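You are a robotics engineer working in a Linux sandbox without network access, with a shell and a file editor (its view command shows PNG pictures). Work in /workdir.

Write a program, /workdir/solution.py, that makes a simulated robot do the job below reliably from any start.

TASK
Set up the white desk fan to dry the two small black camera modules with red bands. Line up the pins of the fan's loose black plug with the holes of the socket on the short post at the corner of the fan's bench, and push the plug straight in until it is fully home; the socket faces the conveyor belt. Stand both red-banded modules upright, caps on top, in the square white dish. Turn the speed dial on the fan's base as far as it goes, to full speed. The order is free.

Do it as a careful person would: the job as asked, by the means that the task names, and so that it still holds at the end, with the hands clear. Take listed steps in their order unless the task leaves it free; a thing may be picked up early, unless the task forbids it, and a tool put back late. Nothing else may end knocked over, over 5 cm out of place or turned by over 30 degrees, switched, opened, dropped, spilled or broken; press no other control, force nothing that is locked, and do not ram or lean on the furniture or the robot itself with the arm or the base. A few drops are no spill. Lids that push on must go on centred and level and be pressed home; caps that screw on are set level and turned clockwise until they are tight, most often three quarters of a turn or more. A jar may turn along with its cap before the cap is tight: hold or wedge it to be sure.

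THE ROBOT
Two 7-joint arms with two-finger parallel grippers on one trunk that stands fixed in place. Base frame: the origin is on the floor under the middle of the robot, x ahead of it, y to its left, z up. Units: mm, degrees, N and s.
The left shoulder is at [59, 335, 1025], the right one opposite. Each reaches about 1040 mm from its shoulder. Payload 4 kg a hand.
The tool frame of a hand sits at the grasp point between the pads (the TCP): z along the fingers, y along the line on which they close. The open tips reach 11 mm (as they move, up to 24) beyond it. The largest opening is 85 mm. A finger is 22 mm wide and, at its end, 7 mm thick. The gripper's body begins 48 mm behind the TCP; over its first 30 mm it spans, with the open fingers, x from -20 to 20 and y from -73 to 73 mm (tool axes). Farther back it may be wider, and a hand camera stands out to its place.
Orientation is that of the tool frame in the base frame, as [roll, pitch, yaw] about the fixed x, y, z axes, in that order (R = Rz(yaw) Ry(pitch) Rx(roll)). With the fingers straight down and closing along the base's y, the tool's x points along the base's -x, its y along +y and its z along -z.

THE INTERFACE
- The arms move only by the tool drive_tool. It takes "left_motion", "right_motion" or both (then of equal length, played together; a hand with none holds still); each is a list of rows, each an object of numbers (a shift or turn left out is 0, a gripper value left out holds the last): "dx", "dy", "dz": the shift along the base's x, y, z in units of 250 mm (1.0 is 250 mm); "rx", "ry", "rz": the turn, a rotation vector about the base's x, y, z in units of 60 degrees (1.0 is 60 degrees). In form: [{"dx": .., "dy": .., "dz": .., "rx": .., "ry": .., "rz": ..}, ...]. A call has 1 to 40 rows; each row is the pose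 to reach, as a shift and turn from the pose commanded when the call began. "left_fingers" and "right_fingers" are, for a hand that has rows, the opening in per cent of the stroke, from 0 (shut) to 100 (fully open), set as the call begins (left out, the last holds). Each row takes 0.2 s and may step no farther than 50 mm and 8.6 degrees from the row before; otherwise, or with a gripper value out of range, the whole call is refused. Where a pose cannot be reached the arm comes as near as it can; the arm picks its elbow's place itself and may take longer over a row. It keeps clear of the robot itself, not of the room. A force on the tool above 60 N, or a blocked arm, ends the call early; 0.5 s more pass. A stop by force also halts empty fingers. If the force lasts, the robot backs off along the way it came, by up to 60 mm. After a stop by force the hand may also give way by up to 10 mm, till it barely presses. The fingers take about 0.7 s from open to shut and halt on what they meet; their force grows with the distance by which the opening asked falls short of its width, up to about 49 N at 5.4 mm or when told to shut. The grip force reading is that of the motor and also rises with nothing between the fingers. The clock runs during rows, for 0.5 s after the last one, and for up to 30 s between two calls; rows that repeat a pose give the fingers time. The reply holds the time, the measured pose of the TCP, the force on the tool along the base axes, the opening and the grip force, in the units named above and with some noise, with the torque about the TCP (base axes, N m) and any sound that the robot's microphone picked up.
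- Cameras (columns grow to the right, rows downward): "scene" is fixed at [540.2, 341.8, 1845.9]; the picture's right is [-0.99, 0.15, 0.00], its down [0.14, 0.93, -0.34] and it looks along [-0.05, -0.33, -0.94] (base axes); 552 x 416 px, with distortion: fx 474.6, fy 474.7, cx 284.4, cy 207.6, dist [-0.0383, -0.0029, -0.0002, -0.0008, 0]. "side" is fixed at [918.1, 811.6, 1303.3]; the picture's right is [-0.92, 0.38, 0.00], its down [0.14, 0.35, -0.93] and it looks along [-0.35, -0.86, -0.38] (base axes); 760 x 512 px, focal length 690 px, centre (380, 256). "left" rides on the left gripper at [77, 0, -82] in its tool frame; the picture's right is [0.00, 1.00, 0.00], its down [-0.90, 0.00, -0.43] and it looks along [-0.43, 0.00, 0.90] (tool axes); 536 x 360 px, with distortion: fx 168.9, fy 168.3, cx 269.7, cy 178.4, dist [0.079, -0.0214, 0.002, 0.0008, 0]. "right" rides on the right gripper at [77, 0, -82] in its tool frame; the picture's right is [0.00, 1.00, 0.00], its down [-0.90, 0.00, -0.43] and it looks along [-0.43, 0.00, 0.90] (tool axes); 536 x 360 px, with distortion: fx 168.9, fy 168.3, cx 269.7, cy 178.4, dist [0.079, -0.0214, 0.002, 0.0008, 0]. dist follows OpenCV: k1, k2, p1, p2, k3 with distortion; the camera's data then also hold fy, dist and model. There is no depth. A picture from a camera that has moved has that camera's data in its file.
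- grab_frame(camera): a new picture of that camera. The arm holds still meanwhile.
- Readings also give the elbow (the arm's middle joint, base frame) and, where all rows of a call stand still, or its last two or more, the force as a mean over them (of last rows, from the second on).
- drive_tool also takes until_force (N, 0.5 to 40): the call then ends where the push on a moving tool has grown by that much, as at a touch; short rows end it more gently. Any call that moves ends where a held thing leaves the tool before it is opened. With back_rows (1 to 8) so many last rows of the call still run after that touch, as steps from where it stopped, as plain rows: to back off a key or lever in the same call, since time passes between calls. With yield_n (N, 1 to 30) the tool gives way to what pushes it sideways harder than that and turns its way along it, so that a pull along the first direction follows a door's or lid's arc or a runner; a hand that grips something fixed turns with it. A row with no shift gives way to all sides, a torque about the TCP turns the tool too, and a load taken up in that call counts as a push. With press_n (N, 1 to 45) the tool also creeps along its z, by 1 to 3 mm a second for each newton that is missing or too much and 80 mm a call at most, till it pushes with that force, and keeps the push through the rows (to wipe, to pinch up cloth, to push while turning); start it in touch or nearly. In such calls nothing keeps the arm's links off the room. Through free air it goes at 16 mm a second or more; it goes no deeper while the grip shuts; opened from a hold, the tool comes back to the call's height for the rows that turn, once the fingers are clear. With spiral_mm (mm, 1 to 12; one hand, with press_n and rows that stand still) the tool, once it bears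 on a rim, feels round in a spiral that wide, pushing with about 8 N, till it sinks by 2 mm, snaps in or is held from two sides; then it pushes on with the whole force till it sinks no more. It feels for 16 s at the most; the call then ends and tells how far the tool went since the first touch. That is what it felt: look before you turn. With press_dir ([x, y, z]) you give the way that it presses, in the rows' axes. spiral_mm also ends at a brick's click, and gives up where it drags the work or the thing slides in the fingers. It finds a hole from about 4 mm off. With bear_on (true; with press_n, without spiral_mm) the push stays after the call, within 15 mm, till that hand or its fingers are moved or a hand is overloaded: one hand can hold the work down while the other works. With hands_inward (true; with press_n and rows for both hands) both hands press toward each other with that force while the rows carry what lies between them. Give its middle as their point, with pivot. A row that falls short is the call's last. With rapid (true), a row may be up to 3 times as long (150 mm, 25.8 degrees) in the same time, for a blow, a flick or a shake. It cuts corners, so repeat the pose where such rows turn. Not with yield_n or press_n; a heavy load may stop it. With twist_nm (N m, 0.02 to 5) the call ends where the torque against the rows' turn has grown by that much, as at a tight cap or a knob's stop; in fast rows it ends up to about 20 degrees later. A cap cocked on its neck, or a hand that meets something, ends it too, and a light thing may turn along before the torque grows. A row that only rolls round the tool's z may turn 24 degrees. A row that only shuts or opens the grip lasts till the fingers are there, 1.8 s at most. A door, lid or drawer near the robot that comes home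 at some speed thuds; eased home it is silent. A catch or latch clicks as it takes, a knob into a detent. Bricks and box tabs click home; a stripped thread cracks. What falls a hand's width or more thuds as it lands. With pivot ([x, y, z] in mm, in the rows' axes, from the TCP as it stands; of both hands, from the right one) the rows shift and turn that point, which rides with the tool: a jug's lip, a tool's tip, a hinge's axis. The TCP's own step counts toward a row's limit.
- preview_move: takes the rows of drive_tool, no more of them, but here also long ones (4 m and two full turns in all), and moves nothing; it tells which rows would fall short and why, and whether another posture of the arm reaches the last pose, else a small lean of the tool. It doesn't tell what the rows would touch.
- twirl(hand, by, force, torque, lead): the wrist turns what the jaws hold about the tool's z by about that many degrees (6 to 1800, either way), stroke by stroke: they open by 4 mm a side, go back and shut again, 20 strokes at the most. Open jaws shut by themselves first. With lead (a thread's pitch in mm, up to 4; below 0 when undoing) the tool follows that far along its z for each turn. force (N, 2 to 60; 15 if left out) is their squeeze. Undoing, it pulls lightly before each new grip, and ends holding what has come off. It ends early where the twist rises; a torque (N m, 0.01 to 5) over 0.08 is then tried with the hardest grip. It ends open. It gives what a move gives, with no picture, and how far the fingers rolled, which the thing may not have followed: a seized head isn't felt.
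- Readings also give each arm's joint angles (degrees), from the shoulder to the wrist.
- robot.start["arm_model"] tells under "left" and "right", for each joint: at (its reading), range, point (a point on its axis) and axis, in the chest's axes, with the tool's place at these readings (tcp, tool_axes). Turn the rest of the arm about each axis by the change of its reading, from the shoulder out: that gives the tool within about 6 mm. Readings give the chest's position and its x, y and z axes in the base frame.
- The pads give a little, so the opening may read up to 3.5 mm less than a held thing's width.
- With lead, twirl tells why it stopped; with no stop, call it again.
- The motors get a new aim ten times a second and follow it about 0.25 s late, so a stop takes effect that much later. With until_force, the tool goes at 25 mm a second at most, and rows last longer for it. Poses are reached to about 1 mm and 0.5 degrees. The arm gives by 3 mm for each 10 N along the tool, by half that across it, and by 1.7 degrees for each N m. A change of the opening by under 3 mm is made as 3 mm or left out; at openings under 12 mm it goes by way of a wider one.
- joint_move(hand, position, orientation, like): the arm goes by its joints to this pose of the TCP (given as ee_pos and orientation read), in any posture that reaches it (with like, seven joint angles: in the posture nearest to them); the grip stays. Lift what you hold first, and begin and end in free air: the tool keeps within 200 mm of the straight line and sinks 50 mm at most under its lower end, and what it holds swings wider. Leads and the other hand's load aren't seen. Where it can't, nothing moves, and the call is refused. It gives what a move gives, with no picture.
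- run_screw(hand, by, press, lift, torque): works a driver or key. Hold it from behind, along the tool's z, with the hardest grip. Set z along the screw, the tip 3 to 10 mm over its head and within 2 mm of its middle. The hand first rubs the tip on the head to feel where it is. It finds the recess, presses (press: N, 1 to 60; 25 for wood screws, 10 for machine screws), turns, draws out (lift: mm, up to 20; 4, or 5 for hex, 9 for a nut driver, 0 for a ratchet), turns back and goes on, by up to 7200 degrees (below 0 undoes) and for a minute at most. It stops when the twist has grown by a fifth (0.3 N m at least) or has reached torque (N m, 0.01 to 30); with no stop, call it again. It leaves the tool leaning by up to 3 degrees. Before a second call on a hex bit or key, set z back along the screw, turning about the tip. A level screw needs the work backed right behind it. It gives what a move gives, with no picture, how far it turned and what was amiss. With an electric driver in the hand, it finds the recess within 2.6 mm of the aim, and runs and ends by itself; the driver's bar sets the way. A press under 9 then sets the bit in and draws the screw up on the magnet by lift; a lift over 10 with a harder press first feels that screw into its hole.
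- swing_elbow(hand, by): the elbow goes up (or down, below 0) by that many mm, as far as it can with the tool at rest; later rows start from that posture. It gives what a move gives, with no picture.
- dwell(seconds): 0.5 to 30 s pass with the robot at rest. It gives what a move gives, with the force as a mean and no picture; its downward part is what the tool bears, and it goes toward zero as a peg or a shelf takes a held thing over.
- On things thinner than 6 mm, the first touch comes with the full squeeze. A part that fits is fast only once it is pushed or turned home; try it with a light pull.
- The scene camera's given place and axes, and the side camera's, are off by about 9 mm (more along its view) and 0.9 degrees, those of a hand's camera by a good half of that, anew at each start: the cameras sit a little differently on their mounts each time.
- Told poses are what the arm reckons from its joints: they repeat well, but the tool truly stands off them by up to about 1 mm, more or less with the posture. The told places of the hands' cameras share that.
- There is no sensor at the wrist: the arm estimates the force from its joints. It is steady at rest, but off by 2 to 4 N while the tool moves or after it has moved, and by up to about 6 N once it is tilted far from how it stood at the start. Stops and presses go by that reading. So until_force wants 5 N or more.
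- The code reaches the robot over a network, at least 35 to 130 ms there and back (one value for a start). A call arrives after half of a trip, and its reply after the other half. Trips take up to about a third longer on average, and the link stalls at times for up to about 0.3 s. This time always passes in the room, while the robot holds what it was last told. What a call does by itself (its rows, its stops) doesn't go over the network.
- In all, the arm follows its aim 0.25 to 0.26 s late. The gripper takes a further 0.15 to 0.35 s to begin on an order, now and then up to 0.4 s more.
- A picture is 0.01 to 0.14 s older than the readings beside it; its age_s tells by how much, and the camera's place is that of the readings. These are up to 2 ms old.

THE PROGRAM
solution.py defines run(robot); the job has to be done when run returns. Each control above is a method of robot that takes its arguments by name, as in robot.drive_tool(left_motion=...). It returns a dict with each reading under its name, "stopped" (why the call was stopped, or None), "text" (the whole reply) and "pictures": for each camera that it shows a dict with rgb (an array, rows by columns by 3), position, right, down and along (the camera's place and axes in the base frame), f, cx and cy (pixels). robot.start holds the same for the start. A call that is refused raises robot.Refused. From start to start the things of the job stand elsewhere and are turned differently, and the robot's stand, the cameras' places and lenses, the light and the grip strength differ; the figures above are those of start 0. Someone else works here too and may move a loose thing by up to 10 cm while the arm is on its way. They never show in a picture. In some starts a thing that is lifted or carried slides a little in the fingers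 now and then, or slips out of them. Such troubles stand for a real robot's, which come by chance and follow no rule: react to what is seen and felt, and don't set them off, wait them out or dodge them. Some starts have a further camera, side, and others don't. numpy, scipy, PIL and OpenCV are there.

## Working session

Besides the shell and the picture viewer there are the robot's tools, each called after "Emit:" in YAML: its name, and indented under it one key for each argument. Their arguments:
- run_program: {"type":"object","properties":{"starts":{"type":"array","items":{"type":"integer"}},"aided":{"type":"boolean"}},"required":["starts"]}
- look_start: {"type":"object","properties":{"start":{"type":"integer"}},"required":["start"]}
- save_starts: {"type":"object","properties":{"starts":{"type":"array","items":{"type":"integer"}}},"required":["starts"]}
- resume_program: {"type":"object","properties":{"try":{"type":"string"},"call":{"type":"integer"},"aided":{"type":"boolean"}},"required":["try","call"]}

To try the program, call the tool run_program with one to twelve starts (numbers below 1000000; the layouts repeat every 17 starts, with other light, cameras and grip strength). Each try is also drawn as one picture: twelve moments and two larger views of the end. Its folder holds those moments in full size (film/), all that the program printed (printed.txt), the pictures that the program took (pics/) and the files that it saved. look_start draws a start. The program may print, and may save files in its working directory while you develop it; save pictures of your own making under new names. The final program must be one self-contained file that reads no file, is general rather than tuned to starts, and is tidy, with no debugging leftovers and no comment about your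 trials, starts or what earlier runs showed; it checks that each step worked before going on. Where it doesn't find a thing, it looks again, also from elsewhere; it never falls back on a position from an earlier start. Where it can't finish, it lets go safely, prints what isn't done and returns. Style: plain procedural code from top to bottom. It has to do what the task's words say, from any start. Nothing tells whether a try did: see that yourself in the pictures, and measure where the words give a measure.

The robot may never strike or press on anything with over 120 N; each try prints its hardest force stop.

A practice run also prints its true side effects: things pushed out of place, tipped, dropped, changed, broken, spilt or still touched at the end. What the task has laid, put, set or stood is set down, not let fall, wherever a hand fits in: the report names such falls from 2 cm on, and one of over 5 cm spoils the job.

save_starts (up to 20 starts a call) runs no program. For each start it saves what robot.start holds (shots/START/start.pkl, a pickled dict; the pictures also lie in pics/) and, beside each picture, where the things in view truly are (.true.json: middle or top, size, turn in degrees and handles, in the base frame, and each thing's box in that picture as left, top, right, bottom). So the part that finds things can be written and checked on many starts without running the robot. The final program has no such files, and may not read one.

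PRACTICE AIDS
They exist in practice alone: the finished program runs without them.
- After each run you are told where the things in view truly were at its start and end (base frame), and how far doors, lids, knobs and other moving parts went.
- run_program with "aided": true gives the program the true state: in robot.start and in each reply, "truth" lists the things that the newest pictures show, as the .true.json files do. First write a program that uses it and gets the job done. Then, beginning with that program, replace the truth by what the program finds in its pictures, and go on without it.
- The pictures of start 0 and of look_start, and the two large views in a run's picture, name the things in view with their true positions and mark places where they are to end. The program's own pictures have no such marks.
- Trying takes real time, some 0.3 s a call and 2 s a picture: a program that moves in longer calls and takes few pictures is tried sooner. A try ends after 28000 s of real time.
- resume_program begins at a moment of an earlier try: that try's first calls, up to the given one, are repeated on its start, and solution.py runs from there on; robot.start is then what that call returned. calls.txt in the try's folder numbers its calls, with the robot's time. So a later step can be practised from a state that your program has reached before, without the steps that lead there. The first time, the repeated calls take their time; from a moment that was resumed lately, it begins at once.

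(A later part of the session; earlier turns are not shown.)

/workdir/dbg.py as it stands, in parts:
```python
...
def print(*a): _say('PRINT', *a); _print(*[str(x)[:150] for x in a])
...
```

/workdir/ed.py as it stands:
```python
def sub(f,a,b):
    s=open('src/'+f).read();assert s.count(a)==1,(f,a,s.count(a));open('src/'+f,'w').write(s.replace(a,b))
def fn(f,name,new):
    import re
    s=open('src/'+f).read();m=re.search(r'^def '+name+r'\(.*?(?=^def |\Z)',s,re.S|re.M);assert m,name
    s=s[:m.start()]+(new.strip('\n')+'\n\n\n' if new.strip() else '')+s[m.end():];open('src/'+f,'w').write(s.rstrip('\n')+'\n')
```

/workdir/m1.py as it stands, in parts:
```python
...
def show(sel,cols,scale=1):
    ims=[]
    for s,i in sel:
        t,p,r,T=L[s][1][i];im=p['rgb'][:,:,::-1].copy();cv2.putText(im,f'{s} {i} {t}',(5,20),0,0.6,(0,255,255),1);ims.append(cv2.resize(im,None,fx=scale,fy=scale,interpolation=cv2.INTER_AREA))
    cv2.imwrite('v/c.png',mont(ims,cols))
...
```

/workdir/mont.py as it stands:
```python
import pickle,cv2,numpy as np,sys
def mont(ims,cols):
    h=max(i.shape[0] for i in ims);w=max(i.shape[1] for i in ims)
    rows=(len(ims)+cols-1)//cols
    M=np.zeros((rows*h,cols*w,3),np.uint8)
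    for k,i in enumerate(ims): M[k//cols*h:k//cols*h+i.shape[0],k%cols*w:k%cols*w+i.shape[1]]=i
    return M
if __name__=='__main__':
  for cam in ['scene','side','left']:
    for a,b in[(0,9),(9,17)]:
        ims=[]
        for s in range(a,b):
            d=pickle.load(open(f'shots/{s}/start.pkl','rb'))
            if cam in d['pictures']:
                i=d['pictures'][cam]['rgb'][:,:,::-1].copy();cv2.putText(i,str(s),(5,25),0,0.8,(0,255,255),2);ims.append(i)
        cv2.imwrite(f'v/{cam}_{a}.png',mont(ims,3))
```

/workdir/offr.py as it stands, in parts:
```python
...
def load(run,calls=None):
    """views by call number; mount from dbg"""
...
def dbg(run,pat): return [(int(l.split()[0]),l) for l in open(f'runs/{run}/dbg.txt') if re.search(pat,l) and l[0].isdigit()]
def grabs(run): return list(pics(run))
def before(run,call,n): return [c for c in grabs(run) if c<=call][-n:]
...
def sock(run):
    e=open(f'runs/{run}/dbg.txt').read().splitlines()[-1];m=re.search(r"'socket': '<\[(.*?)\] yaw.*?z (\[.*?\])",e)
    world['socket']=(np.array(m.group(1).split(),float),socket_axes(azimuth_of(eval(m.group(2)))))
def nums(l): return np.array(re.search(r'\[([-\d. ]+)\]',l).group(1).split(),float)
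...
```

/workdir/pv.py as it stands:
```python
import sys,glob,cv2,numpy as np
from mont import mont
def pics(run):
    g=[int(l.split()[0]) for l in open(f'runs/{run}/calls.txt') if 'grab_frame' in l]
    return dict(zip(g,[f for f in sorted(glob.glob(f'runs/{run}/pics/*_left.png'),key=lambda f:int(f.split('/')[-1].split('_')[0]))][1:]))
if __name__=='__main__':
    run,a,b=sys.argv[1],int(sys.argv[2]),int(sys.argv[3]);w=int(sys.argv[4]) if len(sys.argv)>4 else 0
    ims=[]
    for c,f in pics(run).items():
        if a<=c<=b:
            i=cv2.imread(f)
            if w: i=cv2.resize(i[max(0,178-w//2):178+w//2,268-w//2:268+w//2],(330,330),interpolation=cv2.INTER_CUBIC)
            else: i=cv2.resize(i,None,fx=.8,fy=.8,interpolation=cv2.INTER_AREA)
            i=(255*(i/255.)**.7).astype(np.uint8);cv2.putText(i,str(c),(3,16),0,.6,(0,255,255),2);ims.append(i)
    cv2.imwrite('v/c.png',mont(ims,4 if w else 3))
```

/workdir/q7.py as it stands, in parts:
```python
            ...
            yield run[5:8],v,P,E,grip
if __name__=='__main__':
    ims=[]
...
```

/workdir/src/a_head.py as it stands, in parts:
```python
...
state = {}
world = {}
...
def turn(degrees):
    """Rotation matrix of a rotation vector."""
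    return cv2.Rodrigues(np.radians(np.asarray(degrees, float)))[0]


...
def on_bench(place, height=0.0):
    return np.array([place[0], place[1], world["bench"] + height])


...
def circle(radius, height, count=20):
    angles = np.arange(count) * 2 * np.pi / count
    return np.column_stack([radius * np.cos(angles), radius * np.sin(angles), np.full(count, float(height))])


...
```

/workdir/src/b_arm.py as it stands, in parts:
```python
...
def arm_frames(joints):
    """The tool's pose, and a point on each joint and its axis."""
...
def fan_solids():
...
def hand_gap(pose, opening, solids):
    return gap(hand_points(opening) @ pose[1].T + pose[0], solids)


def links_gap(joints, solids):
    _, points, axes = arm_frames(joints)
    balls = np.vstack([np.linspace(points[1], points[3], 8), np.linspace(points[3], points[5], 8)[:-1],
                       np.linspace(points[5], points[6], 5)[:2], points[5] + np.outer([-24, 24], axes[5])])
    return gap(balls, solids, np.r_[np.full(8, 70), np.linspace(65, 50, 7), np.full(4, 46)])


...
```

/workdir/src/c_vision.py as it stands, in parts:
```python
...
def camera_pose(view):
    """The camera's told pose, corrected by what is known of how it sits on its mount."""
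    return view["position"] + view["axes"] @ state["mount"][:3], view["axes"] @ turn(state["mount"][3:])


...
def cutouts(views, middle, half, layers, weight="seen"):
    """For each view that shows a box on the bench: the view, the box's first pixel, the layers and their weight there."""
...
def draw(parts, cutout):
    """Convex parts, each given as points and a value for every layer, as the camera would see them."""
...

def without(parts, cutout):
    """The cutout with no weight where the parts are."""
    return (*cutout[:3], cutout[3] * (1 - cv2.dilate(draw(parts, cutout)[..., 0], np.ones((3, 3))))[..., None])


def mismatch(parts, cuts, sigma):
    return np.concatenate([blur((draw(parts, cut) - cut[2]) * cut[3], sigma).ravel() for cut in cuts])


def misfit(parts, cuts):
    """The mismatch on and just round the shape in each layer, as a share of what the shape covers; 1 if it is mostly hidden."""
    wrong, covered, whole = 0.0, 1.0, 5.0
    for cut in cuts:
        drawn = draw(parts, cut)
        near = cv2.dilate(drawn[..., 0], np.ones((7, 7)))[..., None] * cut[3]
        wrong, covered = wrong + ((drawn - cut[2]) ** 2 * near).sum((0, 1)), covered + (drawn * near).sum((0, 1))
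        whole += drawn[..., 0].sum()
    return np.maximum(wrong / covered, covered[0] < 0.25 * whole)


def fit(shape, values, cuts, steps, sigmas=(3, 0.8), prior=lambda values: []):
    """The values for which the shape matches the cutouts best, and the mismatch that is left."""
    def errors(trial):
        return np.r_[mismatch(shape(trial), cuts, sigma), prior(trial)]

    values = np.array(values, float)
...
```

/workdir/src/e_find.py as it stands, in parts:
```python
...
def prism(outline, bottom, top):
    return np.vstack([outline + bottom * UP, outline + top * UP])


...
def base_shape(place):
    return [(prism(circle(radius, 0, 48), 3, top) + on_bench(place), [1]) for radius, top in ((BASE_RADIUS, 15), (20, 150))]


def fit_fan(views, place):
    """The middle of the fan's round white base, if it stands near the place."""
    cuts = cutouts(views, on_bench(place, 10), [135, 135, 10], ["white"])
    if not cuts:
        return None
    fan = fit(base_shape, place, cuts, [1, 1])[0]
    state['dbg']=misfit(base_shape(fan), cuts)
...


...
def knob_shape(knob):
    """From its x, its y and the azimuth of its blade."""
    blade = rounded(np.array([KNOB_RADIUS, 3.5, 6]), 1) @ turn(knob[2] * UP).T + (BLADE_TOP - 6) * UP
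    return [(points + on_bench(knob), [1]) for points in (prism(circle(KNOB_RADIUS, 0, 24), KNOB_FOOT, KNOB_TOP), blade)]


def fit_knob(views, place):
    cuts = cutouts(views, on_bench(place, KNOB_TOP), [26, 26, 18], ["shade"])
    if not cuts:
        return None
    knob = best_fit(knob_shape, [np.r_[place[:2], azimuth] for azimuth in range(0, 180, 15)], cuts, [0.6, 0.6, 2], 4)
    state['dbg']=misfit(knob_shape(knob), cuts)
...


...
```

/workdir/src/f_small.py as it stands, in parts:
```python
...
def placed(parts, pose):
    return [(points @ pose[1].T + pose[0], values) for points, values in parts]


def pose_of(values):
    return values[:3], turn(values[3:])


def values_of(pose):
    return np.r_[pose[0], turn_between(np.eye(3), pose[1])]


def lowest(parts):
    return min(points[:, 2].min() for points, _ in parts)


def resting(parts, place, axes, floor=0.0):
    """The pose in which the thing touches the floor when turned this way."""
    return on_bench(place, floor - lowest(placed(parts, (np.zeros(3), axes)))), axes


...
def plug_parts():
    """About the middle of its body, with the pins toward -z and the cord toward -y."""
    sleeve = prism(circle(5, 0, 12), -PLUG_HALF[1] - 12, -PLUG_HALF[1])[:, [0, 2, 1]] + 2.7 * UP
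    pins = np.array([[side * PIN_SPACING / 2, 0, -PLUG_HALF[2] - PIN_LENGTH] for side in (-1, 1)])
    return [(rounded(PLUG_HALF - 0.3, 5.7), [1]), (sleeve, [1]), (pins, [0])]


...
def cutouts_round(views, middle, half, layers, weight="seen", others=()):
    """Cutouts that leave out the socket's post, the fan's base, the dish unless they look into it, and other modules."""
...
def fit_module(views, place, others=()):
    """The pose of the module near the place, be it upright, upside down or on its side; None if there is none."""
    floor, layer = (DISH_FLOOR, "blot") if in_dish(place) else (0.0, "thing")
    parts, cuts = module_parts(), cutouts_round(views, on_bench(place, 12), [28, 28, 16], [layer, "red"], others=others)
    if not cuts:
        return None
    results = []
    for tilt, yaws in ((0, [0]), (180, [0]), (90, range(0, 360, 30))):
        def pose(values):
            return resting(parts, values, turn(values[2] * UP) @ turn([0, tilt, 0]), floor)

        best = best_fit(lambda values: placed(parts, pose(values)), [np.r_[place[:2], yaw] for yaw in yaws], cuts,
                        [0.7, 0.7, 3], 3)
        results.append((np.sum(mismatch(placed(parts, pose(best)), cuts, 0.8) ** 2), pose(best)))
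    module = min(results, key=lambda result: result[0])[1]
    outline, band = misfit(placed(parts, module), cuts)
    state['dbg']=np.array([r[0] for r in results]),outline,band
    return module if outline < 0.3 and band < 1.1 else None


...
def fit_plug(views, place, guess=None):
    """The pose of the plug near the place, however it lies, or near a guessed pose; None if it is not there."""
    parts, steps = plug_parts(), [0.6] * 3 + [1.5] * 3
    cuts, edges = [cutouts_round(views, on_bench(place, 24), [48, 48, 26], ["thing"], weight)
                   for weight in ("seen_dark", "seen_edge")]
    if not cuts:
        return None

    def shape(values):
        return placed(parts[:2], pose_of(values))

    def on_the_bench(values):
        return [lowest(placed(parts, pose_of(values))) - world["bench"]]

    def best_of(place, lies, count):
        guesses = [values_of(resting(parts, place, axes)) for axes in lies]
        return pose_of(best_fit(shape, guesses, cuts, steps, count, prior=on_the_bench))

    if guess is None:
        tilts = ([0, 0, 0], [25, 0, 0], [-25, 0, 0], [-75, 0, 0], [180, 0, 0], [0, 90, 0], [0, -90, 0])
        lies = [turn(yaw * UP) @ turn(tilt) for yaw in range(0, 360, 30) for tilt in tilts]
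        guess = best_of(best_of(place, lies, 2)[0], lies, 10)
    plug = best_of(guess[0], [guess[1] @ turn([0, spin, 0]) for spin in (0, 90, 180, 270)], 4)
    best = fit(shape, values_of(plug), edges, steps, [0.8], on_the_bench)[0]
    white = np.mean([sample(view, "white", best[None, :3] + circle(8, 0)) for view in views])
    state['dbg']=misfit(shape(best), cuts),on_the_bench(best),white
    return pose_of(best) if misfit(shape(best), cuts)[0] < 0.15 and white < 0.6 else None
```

View /workdir/v/c.png

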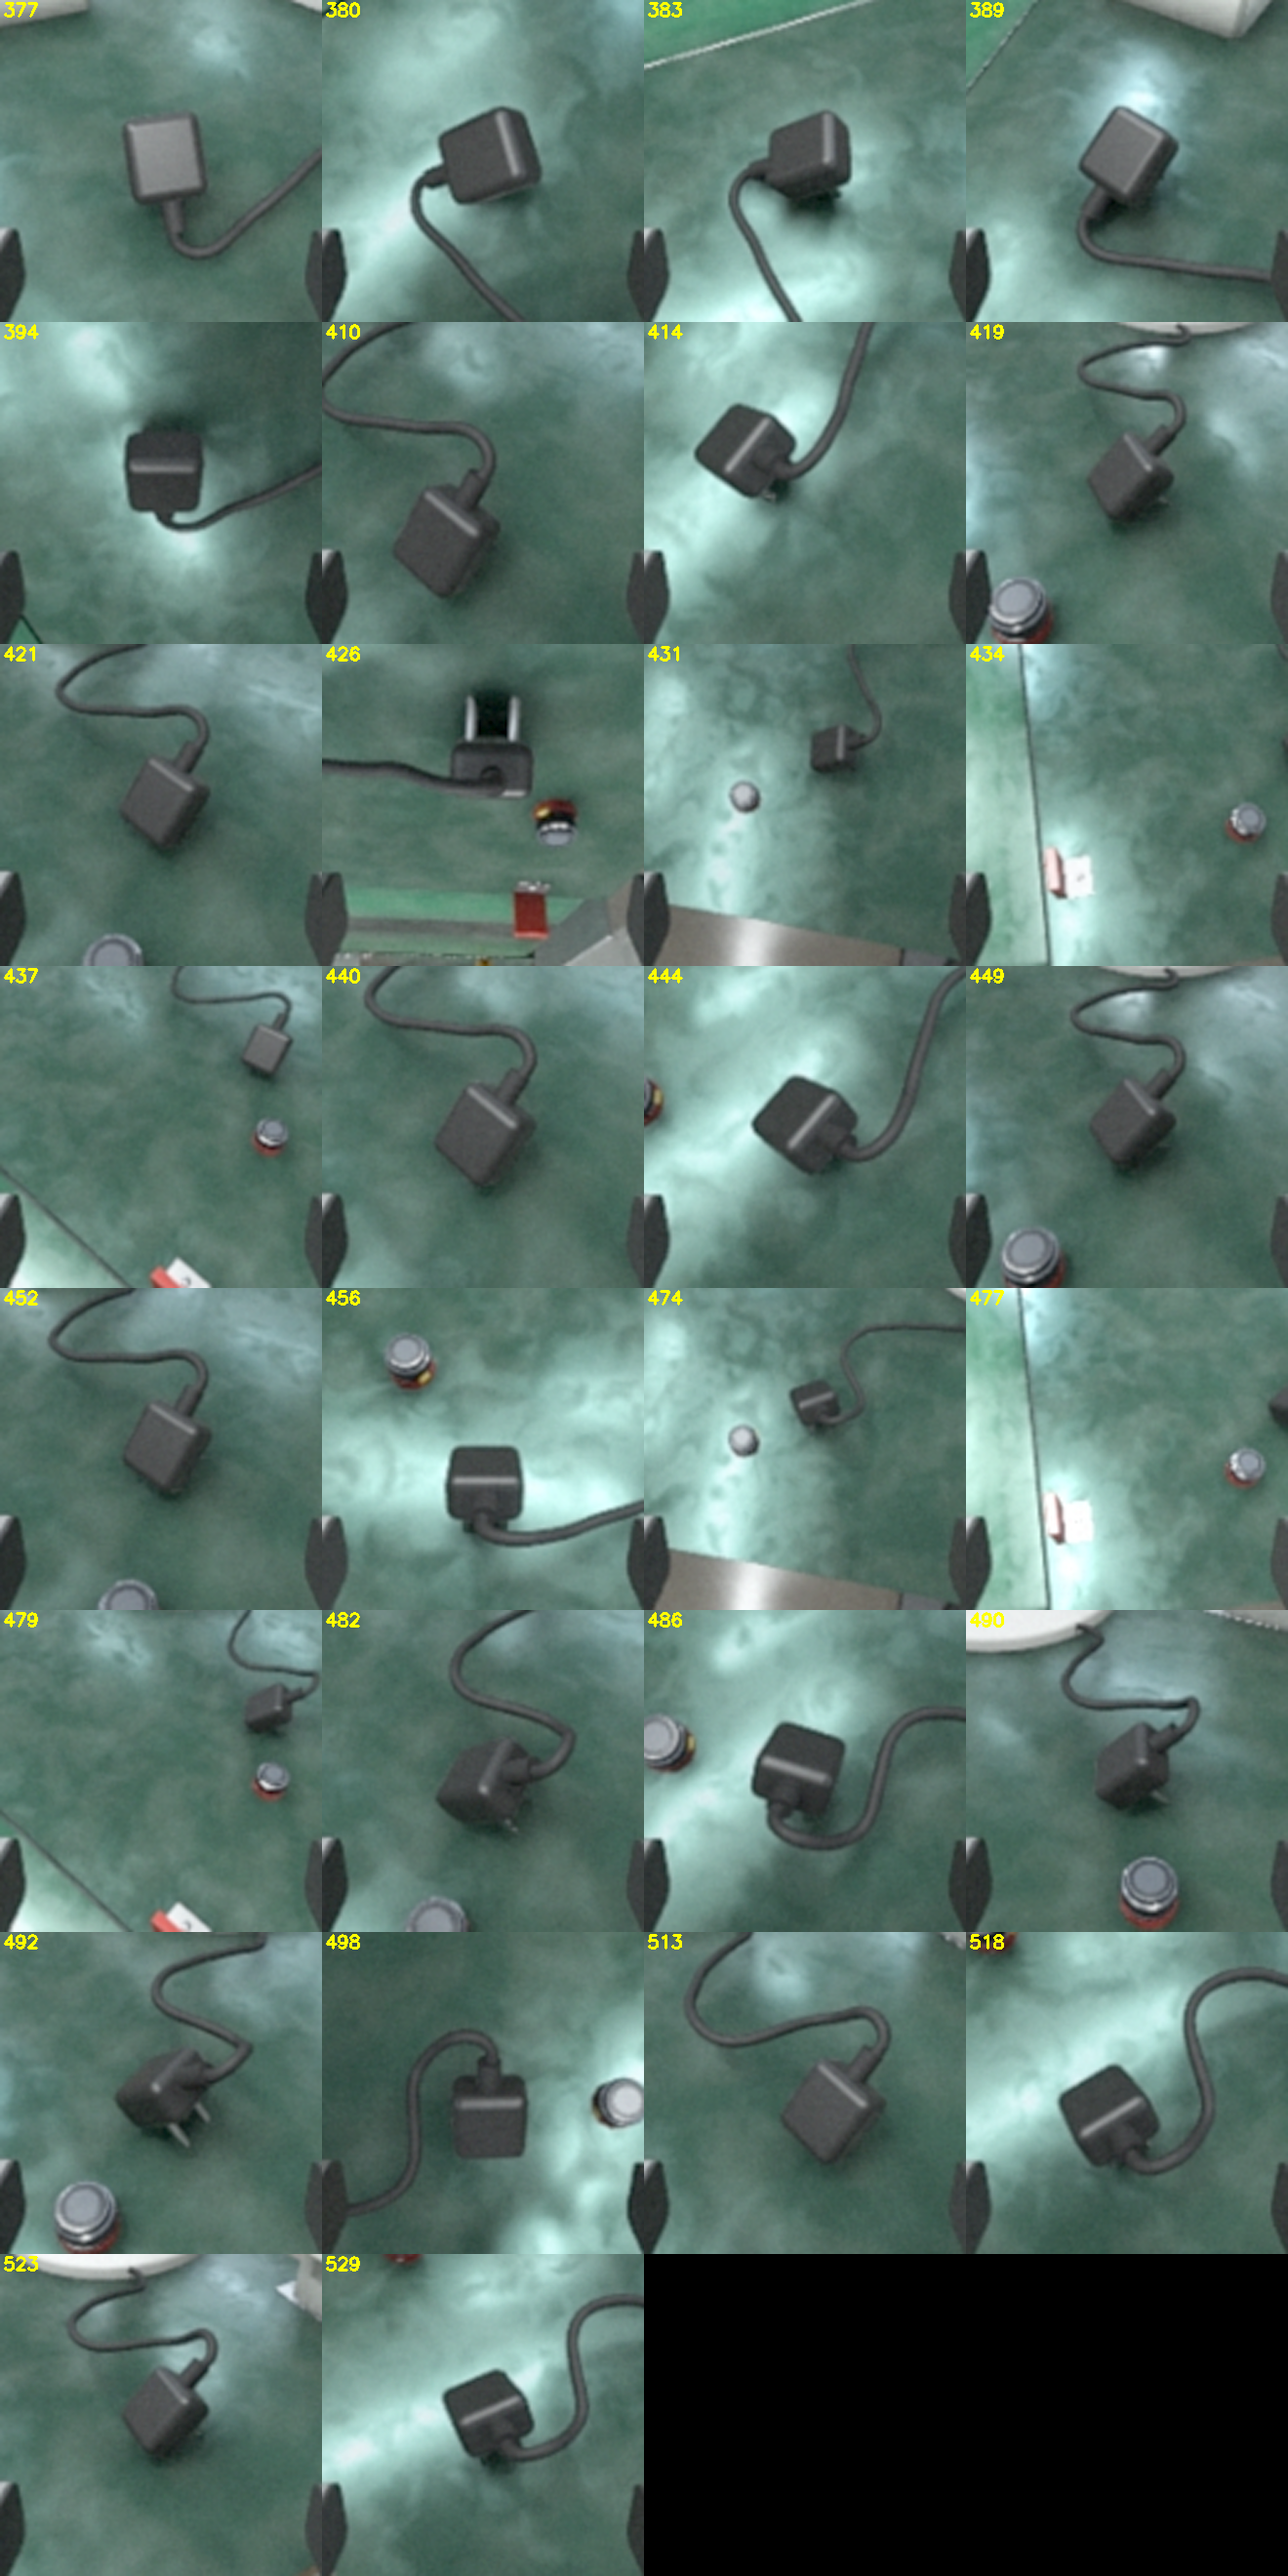

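View /workdir/runs/023_start38/film.png

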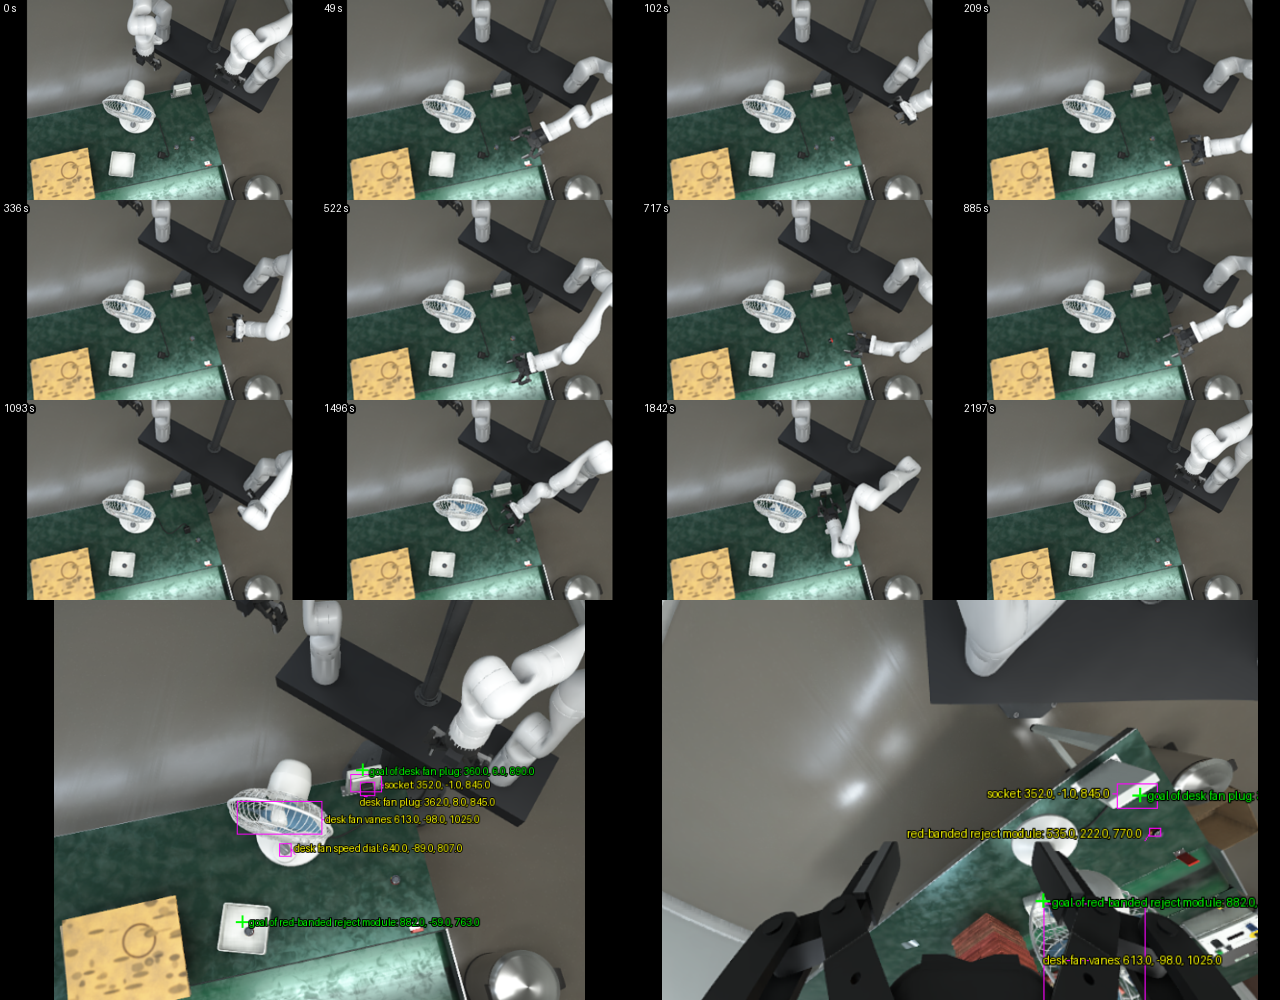

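```bash
cd /workdir && grep -v "fit_module\|module_places\|calibrate" runs/023_start38/dbg.txt | cut -c1-200 | sed -n 216,262p; ls runs/023_start38/film; grep -n "" runs/023_start38/calls.txt | sed -n 395,406p | cut -c1-200
```

```text
722 t=1714 yaw_to_socket 184.98308228253862 
722 t=1714 plan_relay True 
727 t=1734 still_there True [0.09]
729 t=1740 pick_up False 
733 t=1746 drive_tool STOP stopped in row 8 (left hand): the force on the tool changed by as much as was asked;   [494.4  79.5 802.5] [ 0.7 -0.3 -1.1] 36.4
733 t=1748 lower_to -1.088200351007913 
736 t=1755 relay [494.   84.  789.4] 
743 t=1771 fit_plug <[494.3 121.8 782.1] yaw -8 z [-0.25, -0.63, -0.74]> (([0.03]), [(1.0668024374051583)], (0.008813459))
749 t=1784 fit_plug <[494.2 121.5 783.7] yaw -10 z [0.21, 0.63, 0.75]> (([0.04]), [(-0.4667155815654951)], (0.0037551627))
749 t=1784 yaw_to_socket 148.5881927235434 
749 t=1784 plan_plugging True 
755 t=1802 still_there True [0.04]
757 t=1808 pick_up False 
773 t=1835 drive_tool   ['heard: snap'] [382.8  29.4 851.1] [19.1 22.4  0.9] 36.0
774 t=1838 push_in True ((6.667435977793869), ([0.3 , 0.14, 2.28]), True)
780 t=1854 plug_seen_in_socket True ((0.098032966), (0.7122804))
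780 t=1854 plug_in None 
788 t=1872 fit_fan [ 579.6 -110.7] [0.05]
788 t=1872 fit_knob [640.4 -89.6  13.3] [0.06]
788 t=1872 locate_dial 5.742840129615722 
791 t=1877 fit_knob [639.7 -90.4  23.2] [0.03]
802 t=1898 drive_tool   ['heard: click'] [645.5 -73.9 816.5] [ 3.8  2.7 -1.1] 31.2
814 t=1921 drive_tool   ['heard: click'] [645.1 -73.5 816.8] [-0.2  3.6 -0.4] 30.4
822 t=1936 fit_fan [ 579.1 -110.3] [0.04]
822 t=1936 fit_knob [639.4 -88.6  78.7] [0.09]
822 t=1936 locate_dial 121.04545090082388 
822 t=1936 turn_dial None 
830 t=1950 fit_dish [881.7 -58.9  28. ] [0.01]
835 t=1960 fit_dish [882.6 -59.2  28.2] [0.]
842 t=1975 plan_move_to_dish True 
846 t=1988 still_there True [0.08]
848 t=1994 pick_up False 
851 t=2001 fit_dish None [1.]
851 t=2001 PRINT stand_modules: the dish has moved
855 t=2011 drive_tool STOP stopped in row 7 (left hand): the force on the tool changed by as much as was asked;   [528.  232.3 795.7] [-0.4 -0.5  0.1] 23.9
856 t=2013 drive_tool STOP stopped in row 3 (left hand): the force on the tool changed by as much as was asked;   [528.  232.3 795.6] [-0.3 -0.2  0.4] 23.9
856 t=2014 lower_to 2.4976439384165587 
867 t=2034 fit_dish [881.2 -60.3  28. ] [0.01]
872 t=2042 fit_dish [882.3 -59.5  28. ] [0.]
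879 t=2059 plan_move_to_dish True 
882 t=2068 still_there True [0.09]
884 t=2074 pick_up False 
887 t=2081 fit_dish None [1.]
887 t=2081 PRINT stand_modules: the dish has moved
891 t=2091 drive_tool STOP stopped in row 8 (left hand): the force on the tool changed by as much as was asked;   [527.9 231.5 793. ] [-0.3 -0.4  0.4] 24.4
891 t=2094 lower_to -0.102356061583464 
903 t=2114 fit_dish [881.1 -59.7  27.8] [0.02]
00_0s.png
01_49s.png
02_102s.png
03_209s.png
04_336s.png
05_522s.png
06_717s.png
07_885s.png
08_1093s.png
09_1496s.png
10_1842s.png
11_2197s.png
395:395 937.7 s drive_tool
396:396 939.8 s drive_tool
397:397 941.3 s drive_tool
398:398 943.9 s drive_tool
399:399 946.6 s drive_tool
400:400 949.2 s drive_tool
401:401 950.9 s drive_tool
402:402 953.1 s drive_tool
403:403 955.2 s drive_tool
404:404 957.2 s drive_tool
405:405 959.3 s drive_tool
406:406 961.9 s joint_move
```

```bash
cd /workdir && cat > r1.py <<'E'
from offr import *
run='023_start38'
G=[c for c in grabs(run) if 360<c<790]
V=load(run,G)
for c in G:
    cuts=cutouts([V[c]], on_bench([600,-140],10),[135,135,10],["white"])
    if not cuts: continue
    a=misfit(base_shape([609.8,-156]),cuts)[0];b=misfit(base_shape([579.6,-110.7]),cuts)[0]
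    if min(a,b)<0.6: print(c,round(a,2),round(b,2),end=' | ')
E
python r1.py
```

```text
369 0.06 0.37 | 372 0.05 0.4 | 375 0.04 0.41 | 377 0.08 0.43 | 380 0.03 1.0 | 389 0.05 0.38 | 394 0.02 0.42 | 410 0.06 0.41 | 414 0.04 0.34 | 419 0.06 0.45 | 421 0.07 0.43 | 431 0.07 0.37 | 434 0.05 0.4 | 437 0.03 0.41 | 440 0.06 0.4 | 444 0.04 0.39 | 449 0.06 0.44 | 452 0.06 0.42 | 474 0.35 0.18 | 477 0.38 0.13 | 479 0.4 0.11 | 482 0.3 0.14 | 486 0.19 0.11 | 490 0.36 0.16 | 492 0.31 0.16 | 498 0.1 0.06 | 513 0.28 0.14 | 518 0.13 0.1 | 523 0.29 0.15 | 529 0.13 0.1 | 535 0.07 0.11 | 556 0.37 0.24 | 559 0.41 0.2 | 561 0.44 0.19 | 564 0.33 0.2 | 569 0.18 0.12 | 573 0.38 0.21 | 575 0.32 0.2 | 595 0.37 0.2 | 599 0.26 0.14 | 604 0.35 0.18 | 606 0.34 0.18 | 609 0.08 0.05 | 622 0.32 0.14 | 626 0.22 0.11 | 631 0.33 0.15 | 633 0.32 0.16 | 636 0.14 0.12 | 649 0.29 0.12 | 653 0.2 0.1 | 656 0.17 0.13 | 662 0.29 0.15 | 668 0.17 0.11 | 681 0.26 0.09 | 685 0.17 0.07 | 688 0.17 0.12 | 694 0.26 0.1 | 698 0.35 0.16 | 701 0.36 0.08 | 704 0.38 0.07 | 707 0.27 0.1 | 712 0.15 0.08 | 717 0.27 0.11 | 722 0.15 0.09 | 727 0.21 0.1 | 739 0.28 0.05 | 743 0.25 0.07 | 747 0.27 0.06 | 749 0.26 0.06 | 755 0.3 0.05 | 780 0.16 0.04 | 783 0.32 0.05 | 788 0.3 0.05 | 
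```

```bash
cd /workdir && cat > r2.py <<'E'
from offr import *
run='023_start38'
V=load(run,[]);sock(run)
st,L=pickle.load(open(f'runs/{run}/log.pkl','rb'))
state['model']={k:np.array(v,float) for k,v in st['arm_model']['left'].items()}
world['fan']=np.array([609.8,-156]);world['dial']=np.array([670.2,-134.1]);world['fan_azimuth']=20
for a,b in ((452,470),(529,548)):
  for c in range(a,b):
    n,k,o=L[c-1]
    if isinstance(o,str): print(c,n,o);continue
    if n=='grab_frame': continue
    j=np.array(o['left_joint angles']);pose=arm_frames(j)[0]
    print(c,n[:5],len(k.get('left_motion',[])),np.array(o['left_ee_pos']),pose[1][:,2].round(2),j.round(),np.array(o['left_elbow']).round(),'gap %.0f %.0f'%(links_gap(j,fan_solids()),hand_gap(pose,49,fan_solids())),np.array(o['left_wrist_force']),(o['stopped'] or '')[:50])
E
python r2.py
```

```text
453 joint 0 [ 245.8  365.1 1001.2] [-0.61  0.01 -0.79] [-26.  19. -28. 108.   8.  93.  21.] [ 176.  395. 1424.] gap 60 60 [ 0.7  0.4 -2.5] 
454 joint 0 [392.9 331.7 930.9] [-0.24  0.58 -0.78] [  7.  33. -24. 102.  34.  84. -61.] [ 287.  307. 1378.] gap 60 60 [-0.4  0.9 -2.4] 
455 joint 0 [495.  104.1 857.3] [ 0.44  0.55 -0.71] [  38.   48.  -24.   95.   62.   76. -146.] [ 308.  141. 1308.] gap 60 60 [-0.8 -0.1 -1.8] 
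457 drive 11 [514.4 129.3 795.9] [ 0.44  0.55 -0.71] [  36.   54.  -21.   97.   68.   70. -151.] [ 337.  133. 1273.] gap 60 60 [ 0.9 -1.2  0.5] 
458 drive 5 [513.5 130.7 794.8] [ 0.43  0.56 -0.71] [  36.   54.  -21.   97.   67.   70. -151.] [ 338.  132. 1271.] gap 60 60 [-1.   0.4  2.5] 
459 drive 4 [508.1 131.6 840.9] [ 0.44  0.56 -0.7 ] [  36.   49.  -21.   98.   65.   72. -148.] [ 317.  148. 1304.] gap 60 60 [-0.5  0.2 -4.1] 
460 drive 9 [495.9 143.9 846.5] [ 0.31  0.03 -0.95] [  0.  37. -43. 114.  63.  40. -91.] [ 308.  336. 1365.] gap 60 60 [ 2.2 -4.4 -3. ] 
461 drive 9 [491.3 147.  846.3] [-0.11  0.09 -0.99] [ -7.  54. -59.  88.  46.  74. -22.] [ 396.  380. 1274.] gap 60 60 [ 4.5 -8.5 -7.1] 
462 drive 9 [481.  142.7 850.9] [-0.06  0.52 -0.85] [ 12.  61. -55.  79.  57.  98.   6.] [ 419.  262. 1235.] gap 29 54 [ 0.6 -2.3 -5. ] stopped in row 9 (left hand): the arm was blocked;
463 drive 8 [488.  150.6 845.8] [-0.12  0.09 -0.99] [ -7.  54. -59.  89.  46.  74. -22.] [ 394.  380. 1276.] gap 60 60 [-0.2  0.  -2.6] 
464 drive 9 [496.  146.5 845.8] [ 0.31  0.04 -0.95] [  1.  36. -41. 113.  61.  40. -89.] [ 306.  332. 1366.] gap 60 60 [-1.3 -0.4 -1.9] 
465 drive 9 [506.9 132.1 841.3] [ 0.44  0.56 -0.7 ] [  37.   48.  -20.   98.   64.   71. -147.] [ 312.  145. 1306.] gap 60 60 [-0.5 -0.3 -2.5] 
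466 drive 4 [514.5 129.2 810.3] [ 0.44  0.56 -0.71] [  38.   52.  -18.   97.   66.   69. -149.] [ 325.  132. 1285.] gap 60 60 [-1.7  0.5 -1.9] 
467 drive 10 [514.4 129.8 796.2] [ 0.44  0.55 -0.71] [  38.   54.  -19.   97.   67.   68. -151.] [ 332.  129. 1275.] gap 60 60 [-0.3  0.  -0.7] stopped in row 7 (left hand): the force on the too
468 drive 5 [514.4 130.  796.1] [ 0.44  0.55 -0.71] [  37.   54.  -19.   97.   67.   68. -151.] [ 332.  129. 1275.] gap 60 60 [ 0.2  0.1 -1.3] 
469 drive 5 [513.9 129.8 861.8] [ 0.44  0.55 -0.71] [  37.   46.  -20.   97.   62.   72. -144.] [ 307.  154. 1317.] gap 60 60 [-0.3 -0.5 -2.5] 
530 joint 0 [348.6 191.  978.1] [ 0.6   0.22 -0.77] [  22.    5.  -44.  134. -124.  -56.   56.] [  91.  325. 1444.] gap 60 60 [ 0.7 -0.7 -1.2] 
531 joint 0 [ 373.1  -68.6 1033.9] [ 0.57 -0.54 -0.62] [ 34.   7. -28. 128. -71. -17.  -2.] [ 105.  307. 1443.] gap 60 60 [-0.6  0.2 -0.9] 
532 joint 0 [270.  -58.5 959.5] [ 0.12 -0.45 -0.89] [ 48.   9.  -8. 122. -18.  24. -59.] [ 110.  284. 1440.] gap 60 60 [ 1.  -0.1 -1.5] 
533 joint 0 [375.4 183.6 985. ] [ 0.37  0.39 -0.84] [  60.   12.    8.  116.   35.   63. -118.] [ 108.  258. 1437.] gap 60 60 [ 0.  -1.4 -2.6] 
534 joint 0 [425.8 113.8 864.7] [ 0.37  0.4  -0.84] [  60.   34.    9.  110.   38.   49. -127.] [ 182.  131. 1375.] gap 60 60 [ 0.1 -0.5 -1.8] 
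536 drive 12 [442.2 132.1 795.8] [ 0.37  0.4  -0.84] [  59.   42.   13.  113.   42.   37. -133.] [ 210.   90. 1336.] gap 60 60 [-1.  -1.3 -1.2] 
537 drive 5 [442.1 131.9 795.7] [ 0.37  0.4  -0.84] [  59.   42.   13.  113.   42.   38. -132.] [ 210.   90. 1336.] gap 60 60 [-0.1 -1.2 -2.7] 
538 drive 4 [460.6 127.5 843.4] [ 0.37  0.4  -0.84] [  56.   37.   11.  108.   39.   45. -125.] [ 206.  121. 1360.] gap 60 60 [-0.8 -1.4 -2.9] 
539 drive 9 [487.  129.2 846.6] [ 0.23 -0.01 -0.97] [ 16.  31. -19. 110.  31.  32. -55.] [ 271.  278. 1385.] gap 60 60 [-0.1  1.6 -2.4] 
540 drive 9 [516.7 122.2 845.4] [-0.08  0.1  -0.99] [  6.  48. -38.  83.  32.  67.  -0.] [ 371.  306. 1307.] gap 60 58 [ 0.9  1.6 -1. ] 
541 drive 9 [544.2 118.3 851.8] [ 0.04  0.39 -0.92] [ 17.  54. -38.  73.  48.  82.  30.] [ 387.  240. 1274.] gap 28 11 [ 0.5 -0.6 -2. ] stopped in row 9 (left hand): the arm was blocked;
542 drive 8 [518.  121.1 847.5] [-0.08  0.09 -0.99] [  6.  48. -38.  83.  32.  67.  -1.] [ 370.  307. 1308.] gap 60 57 [-0.9  0.3 -1.9] 
543 drive 9 [485.9 129.2 845.8] [ 0.22 -0.01 -0.97] [ 15.  32. -19. 110.  32.  32. -55.] [ 272.  278. 1385.] gap 60 60 [ 0.  -1.4 -2.3] 
544 drive 9 [460.2 126.8 843.4] [ 0.37  0.4  -0.84] [  56.   37.   11.  108.   39.   45. -125.] [ 206.  120. 1359.] gap 60 60 [-1.  -0.4 -1.8] 
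545 drive 4 [442.4 132.2 811.7] [ 0.37  0.4  -0.84] [  59.   40.   13.  112.   41.   39. -130.] [ 205.  100. 1346.] gap 60 60 [ 0.6 -0.2 -2.8] 
546 drive 10 [442.1 131.7 797.2] [ 0.37  0.4  -0.84] [  60.   42.   14.  113.   42.   38. -132.] [ 208.   89. 1336.] gap 60 60 [-1.5  0.  -1.1] stopped in row 7 (left hand): the force on the too
547 drive 5 [442.  131.8 797.2] [ 0.37  0.4  -0.84] [  60.   42.   14.  113.   42.   37. -132.] [ 208.   89. 1336.] gap 60 60 [-1.4  0.1 -1.6] 
```

```bash
cd /workdir && cat > r3.py <<'E'
import pickle,glob,re,numpy as np
np.set_printoptions(precision=1,suppress=True,linewidth=200)
for d in sorted(glob.glob('runs/01[59]_*')+glob.glob('runs/023_*')):
    try: st,L=pickle.load(open(d+'/log.pkl','rb'))
    except Exception: continue
    T=open(d+'/dbg.txt').read().splitlines()
    ys=[l.split()[3][:4] for l in T if 'yaw_to_socket' in l];n=sum(' relay ' in l for l in T)
    F=[]
    for name,k,o in L:
        if name=='drive_tool' and not isinstance(o,str) and 34<o['left_width']<38 and o['left_gripper_force']>20 and 'until_force' not in k and 'press_n' not in k and len(k.get('left_motion',[]))>0:
            if o['left_ee_pos'][2]>820 and len(k['left_motion'])>4 and 'left_fingers' not in k: F.append(np.hypot(*o['left_wrist_force'][:2]))
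    print(d[5:],int(d.split('start')[1])%17,'yaw',ys[:4],'relays',n,np.array(F[:10]))
E
python r3.py
```

```text
015_start10 10 yaw ['110.'] relays 0 [1.8 1.1 1.2 2.3]
015_start12 12 yaw ['-30.', '-30.', '-13.', '-13.'] relays 5 [3.6 1.1 1.2 0.8 4.6]
015_start13 13 yaw ['64.5', '67.1'] relays 0 [0.6 2.2 0.8]
015_start3 3 yaw ['236.', '162.'] relays 0 [1.2 1.  0.7 1.6 4.  0.6 1.3 1.1 1.6 2.3]
015_start4 4 yaw ['294.', '294.', '92.0'] relays 1 [3.2 1.5 1.  1.8 1.  1.2 2. ]
015_start5 5 yaw ['21.8', '20.8'] relays 0 [2.1]
015_start6 6 yaw ['52.8'] relays 0 [0.6 1.2]
015_start7 7 yaw ['66.2'] relays 0 [2.8 1.8 4.7]
015_start8 8 yaw ['65.1'] relays 0 [0.4 3.8 2.8]
015_start9 9 yaw ['242.'] relays 0 [3.7 1.  0.4 0.7 1.5 1.7 1.6]
019_start11 11 yaw ['133.'] relays 0 [1.7 2.6 1.3 0.4 0.8 3. ]
019_start12 12 yaw ['-29.', '-29.', '105.', '95.4'] relays 1 [1.5 0.1 1.4 1.2 1.  1.1 5.4]
019_start14 14 yaw ['93.5', '96.1'] relays 0 [ 0.3  2.4  0.4 12.8 20.2 27.1 34.8 35.7  2.9]
019_start15 15 yaw ['211.'] relays 0 [1.3 2.3 2.3 1.9 1.1 2.7 4.5]
019_start3 3 yaw ['236.'] relays 0 [ 1.5  0.4  1.4  2.5  5.  16.7 23.6 28.5 30.2 36.5]
019_start38 4 yaw ['294.', '294.', '283.', '283.'] relays 1 [ 1.3  0.6  1.1  0.4  0.1  1.4  1.2  2.4 16.1 24.8]
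019_start8 8 yaw ['65.1'] relays 0 [2.4 1.5 2.5 3.2]
023_start18 1 yaw ['34.8'] relays 0 [ 1.   3.5  6.6 13.1  1.8]
023_start20 3 yaw ['235.'] relays 0 [1.7 1.7 2.8 2.4 0.9 0.7]
023_start22 5 yaw ['21.9'] relays 0 [3.5 5.5]
023_start25 8 yaw ['65.2'] relays 0 [2.6 1.9 1.9 4.4]
023_start26 9 yaw ['242.'] relays 0 [4.  1.  1.6 1.3 1.5 1.4 3.2 3.4]
023_start28 11 yaw ['133.'] relays 0 [0.2 0.3 2.3 2.1 6.1 3.2]
023_start31 14 yaw ['93.4'] relays 2 [ 0.8  1.3  3.1 11.4 28.9  3. ]
023_start38 4 yaw ['294.', '294.', '-8.7', '-8.7'] relays 9 [0.8 0.5 0.4 4.9 9.6 2.4 0.2 1.4 0.6 0.4]
```

```bash
cd /workdir && python - <<'E'
from ed import *
fn('c_vision.py','without','''
def without(parts, cutout):
    """The cutout with no weight where the parts are."""
    position, axes = camera_pose(cutout[0])
    ahead = [(points[(points - position) @ axes[:, 2] > 25], values) for points, values in parts]
    covered = draw([part for part in ahead if len(part[0]) > 2], cutout)[..., 0]
    return (*cutout[:3], cutout[3] * (1 - cv2.dilate(covered, np.ones((3, 3))))[..., None])
''')
fn('c_vision.py','misfit','''
def misfit(parts, cuts):
    """The mismatch on and just round the shape in each layer, as a share of what the shape covers."""
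    wrong, covered = 0.0, 1.0
    for cut in cuts:
        drawn = draw(parts, cut)
        near = cv2.dilate(drawn[..., 0], np.ones((7, 7)))[..., None] * cut[3]
        wrong, covered = wrong + ((drawn - cut[2]) ** 2 * near).sum((0, 1)), covered + (drawn * near).sum((0, 1))
    return wrong / covered


def shown(parts, cuts):
    """The share of the shape that the cutouts show."""
    drawn = [draw(parts, cut)[..., :1] for cut in cuts]
    return sum((area * cut[3]).sum() for area, cut in zip(drawn, cuts)) / (5 + sum(area.sum() for area in drawn))
''')
sub('f_small.py',"return module if outline < 0.3 and band < 1.1 else None","return module if outline < 0.3 and band < 1.1 and shown(placed(parts, module), cuts) > 0.25 else None")
sub('f_small.py',"< 0.15 and white < 0.6 else None","< 0.15 and white < 0.6 and shown(shape(best), cuts) > 0.25 else None")
sub('e_find.py',"return fan if misfit(base_shape(fan), cuts)[0] < 0.17 else None","return fan if misfit(base_shape(fan), cuts)[0] < 0.17 and shown(base_shape(fan), cuts) > 0.25 else None")
sub('e_find.py',"return knob if misfit(knob_shape(knob), cuts)[0] < 0.25 else None","return knob if misfit(knob_shape(knob), cuts)[0] < 0.25 and shown(knob_shape(knob), cuts) > 0.25 else None")
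E
cat > r4.py <<'E'
from offr import *
from multiprocessing import Pool
def job(a):
    run,call,n,place=a
    G=before(run,call,n);V=load(run,G);sock(run);views=[V[c] for c in G]
    world['fan']=nums(dbg(run,r'fit_fan \[')[-1 if call>470 else 1][1])
    parts, steps = plug_parts(), [0.6] * 3 + [1.5] * 3
    cuts,edges=[cutouts_round(views, on_bench(place, 24), [48, 48, 26], ["thing"], w) for w in ("seen_dark","seen_edge")]
    plug=fit_plug(views,place)
    if plug is None: return a,None
    pins=[(prism(circle(2,0,8),-31,-12)+[s*9.5,0,0],[1]) for s in (-1,1)]
    shape=lambda v:placed(parts[:2],pose_of(v));shape2=lambda v:placed(parts[:2]+pins,pose_of(v))
    prior=lambda v:[lowest(placed(parts,pose_of(v)))-world['bench']]
    out=[]
    for spin in (0,90,180,270):
        g=values_of(resting(parts,plug[0],plug[1]@turn([0,spin,0])))
        v,c=fit(shape,g,cuts,steps,prior=prior)
        v2,c2=fit(shape2,v,edges,steps,[0.8],prior)
        out.append('z%.2f h%.0f %.0f/%.0f'%(pose_of(v)[1][2,2],v[2]-world['bench'],c,c2))
    return (run[4:],call,n),out
if __name__=='__main__':
    J=[]
    for run in ['023_start38']:
        for i,(c,l) in enumerate(dbg(run,'fit_plug <')):
            J.append((run,c,2+2*(i%2),nums(l)[:2]))
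    with Pool(8) as p:
        for r in p.map(job,J): print(*r)
E
nproc; time OMP_NUM_THREADS=1 python r4.py
```

```text
2
('start38', 380, 2) ['z0.85 h26 433/247', 'z-0.75 h24 497/366', 'z-0.87 h25 462/271', 'z0.02 h25 858/433']
('start38', 389, 4) ['z0.83 h26 1056/608', 'z0.68 h26 1160/611', 'z-0.87 h26 1105/685', 'z-0.63 h26 1180/781']
('start38', 414, 2) ['z-0.78 h20 647/471', 'z0.50 h21 769/534', 'z0.79 h22 670/400', 'z-0.73 h21 643/478']
('start38', 421, 4) ['z-0.70 h22 1143/792', 'z0.53 h22 1317/825', 'z0.75 h22 1153/676', 'z-0.69 h22 1143/801']
('start38', 444, 2) ['z-0.76 h20 596/347', 'z0.46 h22 696/428', 'z0.76 h21 614/307', 'z-0.51 h20 676/407']
('start38', 452, 4) ['z-0.68 h22 1051/686', 'z0.51 h22 1217/747', 'z0.74 h22 1063/584', 'z-0.65 h22 1052/677']
('start38', 486, 2) ['z-0.68 h23 1033/589', 'z-0.26 h25 1262/613', 'z0.75 h24 1045/476', 'z0.24 h24 1264/635']
('start38', 492, 4) ['z0.75 h23 2004/899', 'z0.23 h23 2374/1216', 'z-0.68 h23 2026/1150', 'z-0.27 h24 2393/1184']
('start38', 518, 2) ['z-0.73 h21 875/571', 'z0.51 h22 973/659', 'z0.76 h22 894/516', 'z-0.81 h20 889/568']
('start38', 529, 4) ['z-0.72 h21 1506/1160', 'z0.49 h21 1726/1294', 'z0.76 h22 1527/1023', 'z-0.72 h21 1503/1161']
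('start38', 569, 2) ['z-0.67 h23 941/677', 'z-0.21 h24 1175/670', 'z0.74 h23 947/562', 'z0.20 h24 1172/642']
('start38', 575, 4) ['z0.74 h23 1512/939', 'z0.17 h23 1903/1245', 'z-0.67 h23 1525/1178', 'z-0.20 h24 1921/1204']
('start38', 599, 2) ['z-0.69 h24 1105/531', 'z0.75 h25 1231/453', 'z0.77 h25 1107/452', 'z-0.68 h24 1103/531']
('start38', 606, 4) ['z0.76 h25 1553/761', 'z-0.67 h25 1575/941', 'z-0.67 h25 1575/940', 'z0.67 h23 1822/957']
('start38', 626, 2) ['z-0.78 h22 951/483', 'z0.50 h22 1081/484', 'z0.80 h24 972/369', 'z-0.59 h21 1043/503']
('start38', 633, 4) ['z0.77 h24 1942/706', 'z-0.69 h23 2142/924', 'z-0.72 h24 1965/925', 'z0.48 h23 2191/939']
('start38', 653, 2) ['z-0.78 h22 986/478', 'z0.50 h22 1099/491', 'z0.80 h24 1008/368', 'z-0.56 h21 1067/479']
('start38', 662, 4) ['z0.78 h24 2164/742', 'z-0.60 h22 2360/1047', 'z-0.77 h23 2180/1005', 'z0.47 h23 2383/1030']
('start38', 685, 2) ['z-0.77 h23 1029/567', 'z0.55 h23 1149/580', 'z0.79 h24 1042/467', 'z-0.62 h22 1126/565']
('start38', 694, 4) ['z0.79 h25 2131/840', 'z-0.75 h23 2296/1083', 'z-0.75 h24 2159/1089', 'z0.53 h23 2384/1109']
('start38', 712, 2) ['z0.75 h25 898/425', 'z-0.55 h23 1009/553', 'z-0.71 h24 909/500', 'z0.50 h23 1008/538']
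('start38', 722, 4) ['z0.75 h25 2123/891', 'z-0.65 h24 2284/1120', 'z-0.72 h24 2169/1103', 'z0.43 h23 2347/1132']
('start38', 743, 2) ['z-0.74 h22 611/468', 'z0.58 h23 762/529', 'z0.77 h23 629/429', 'z-0.74 h22 611/468']
('start38', 749, 4) ['z0.76 h24 1421/812', 'z-0.71 h24 1443/888', 'z-0.71 h24 1432/912', 'z0.76 h24 1423/812']
real	0m29.804s
user	0m57.463s
sys	0m0.661s
```

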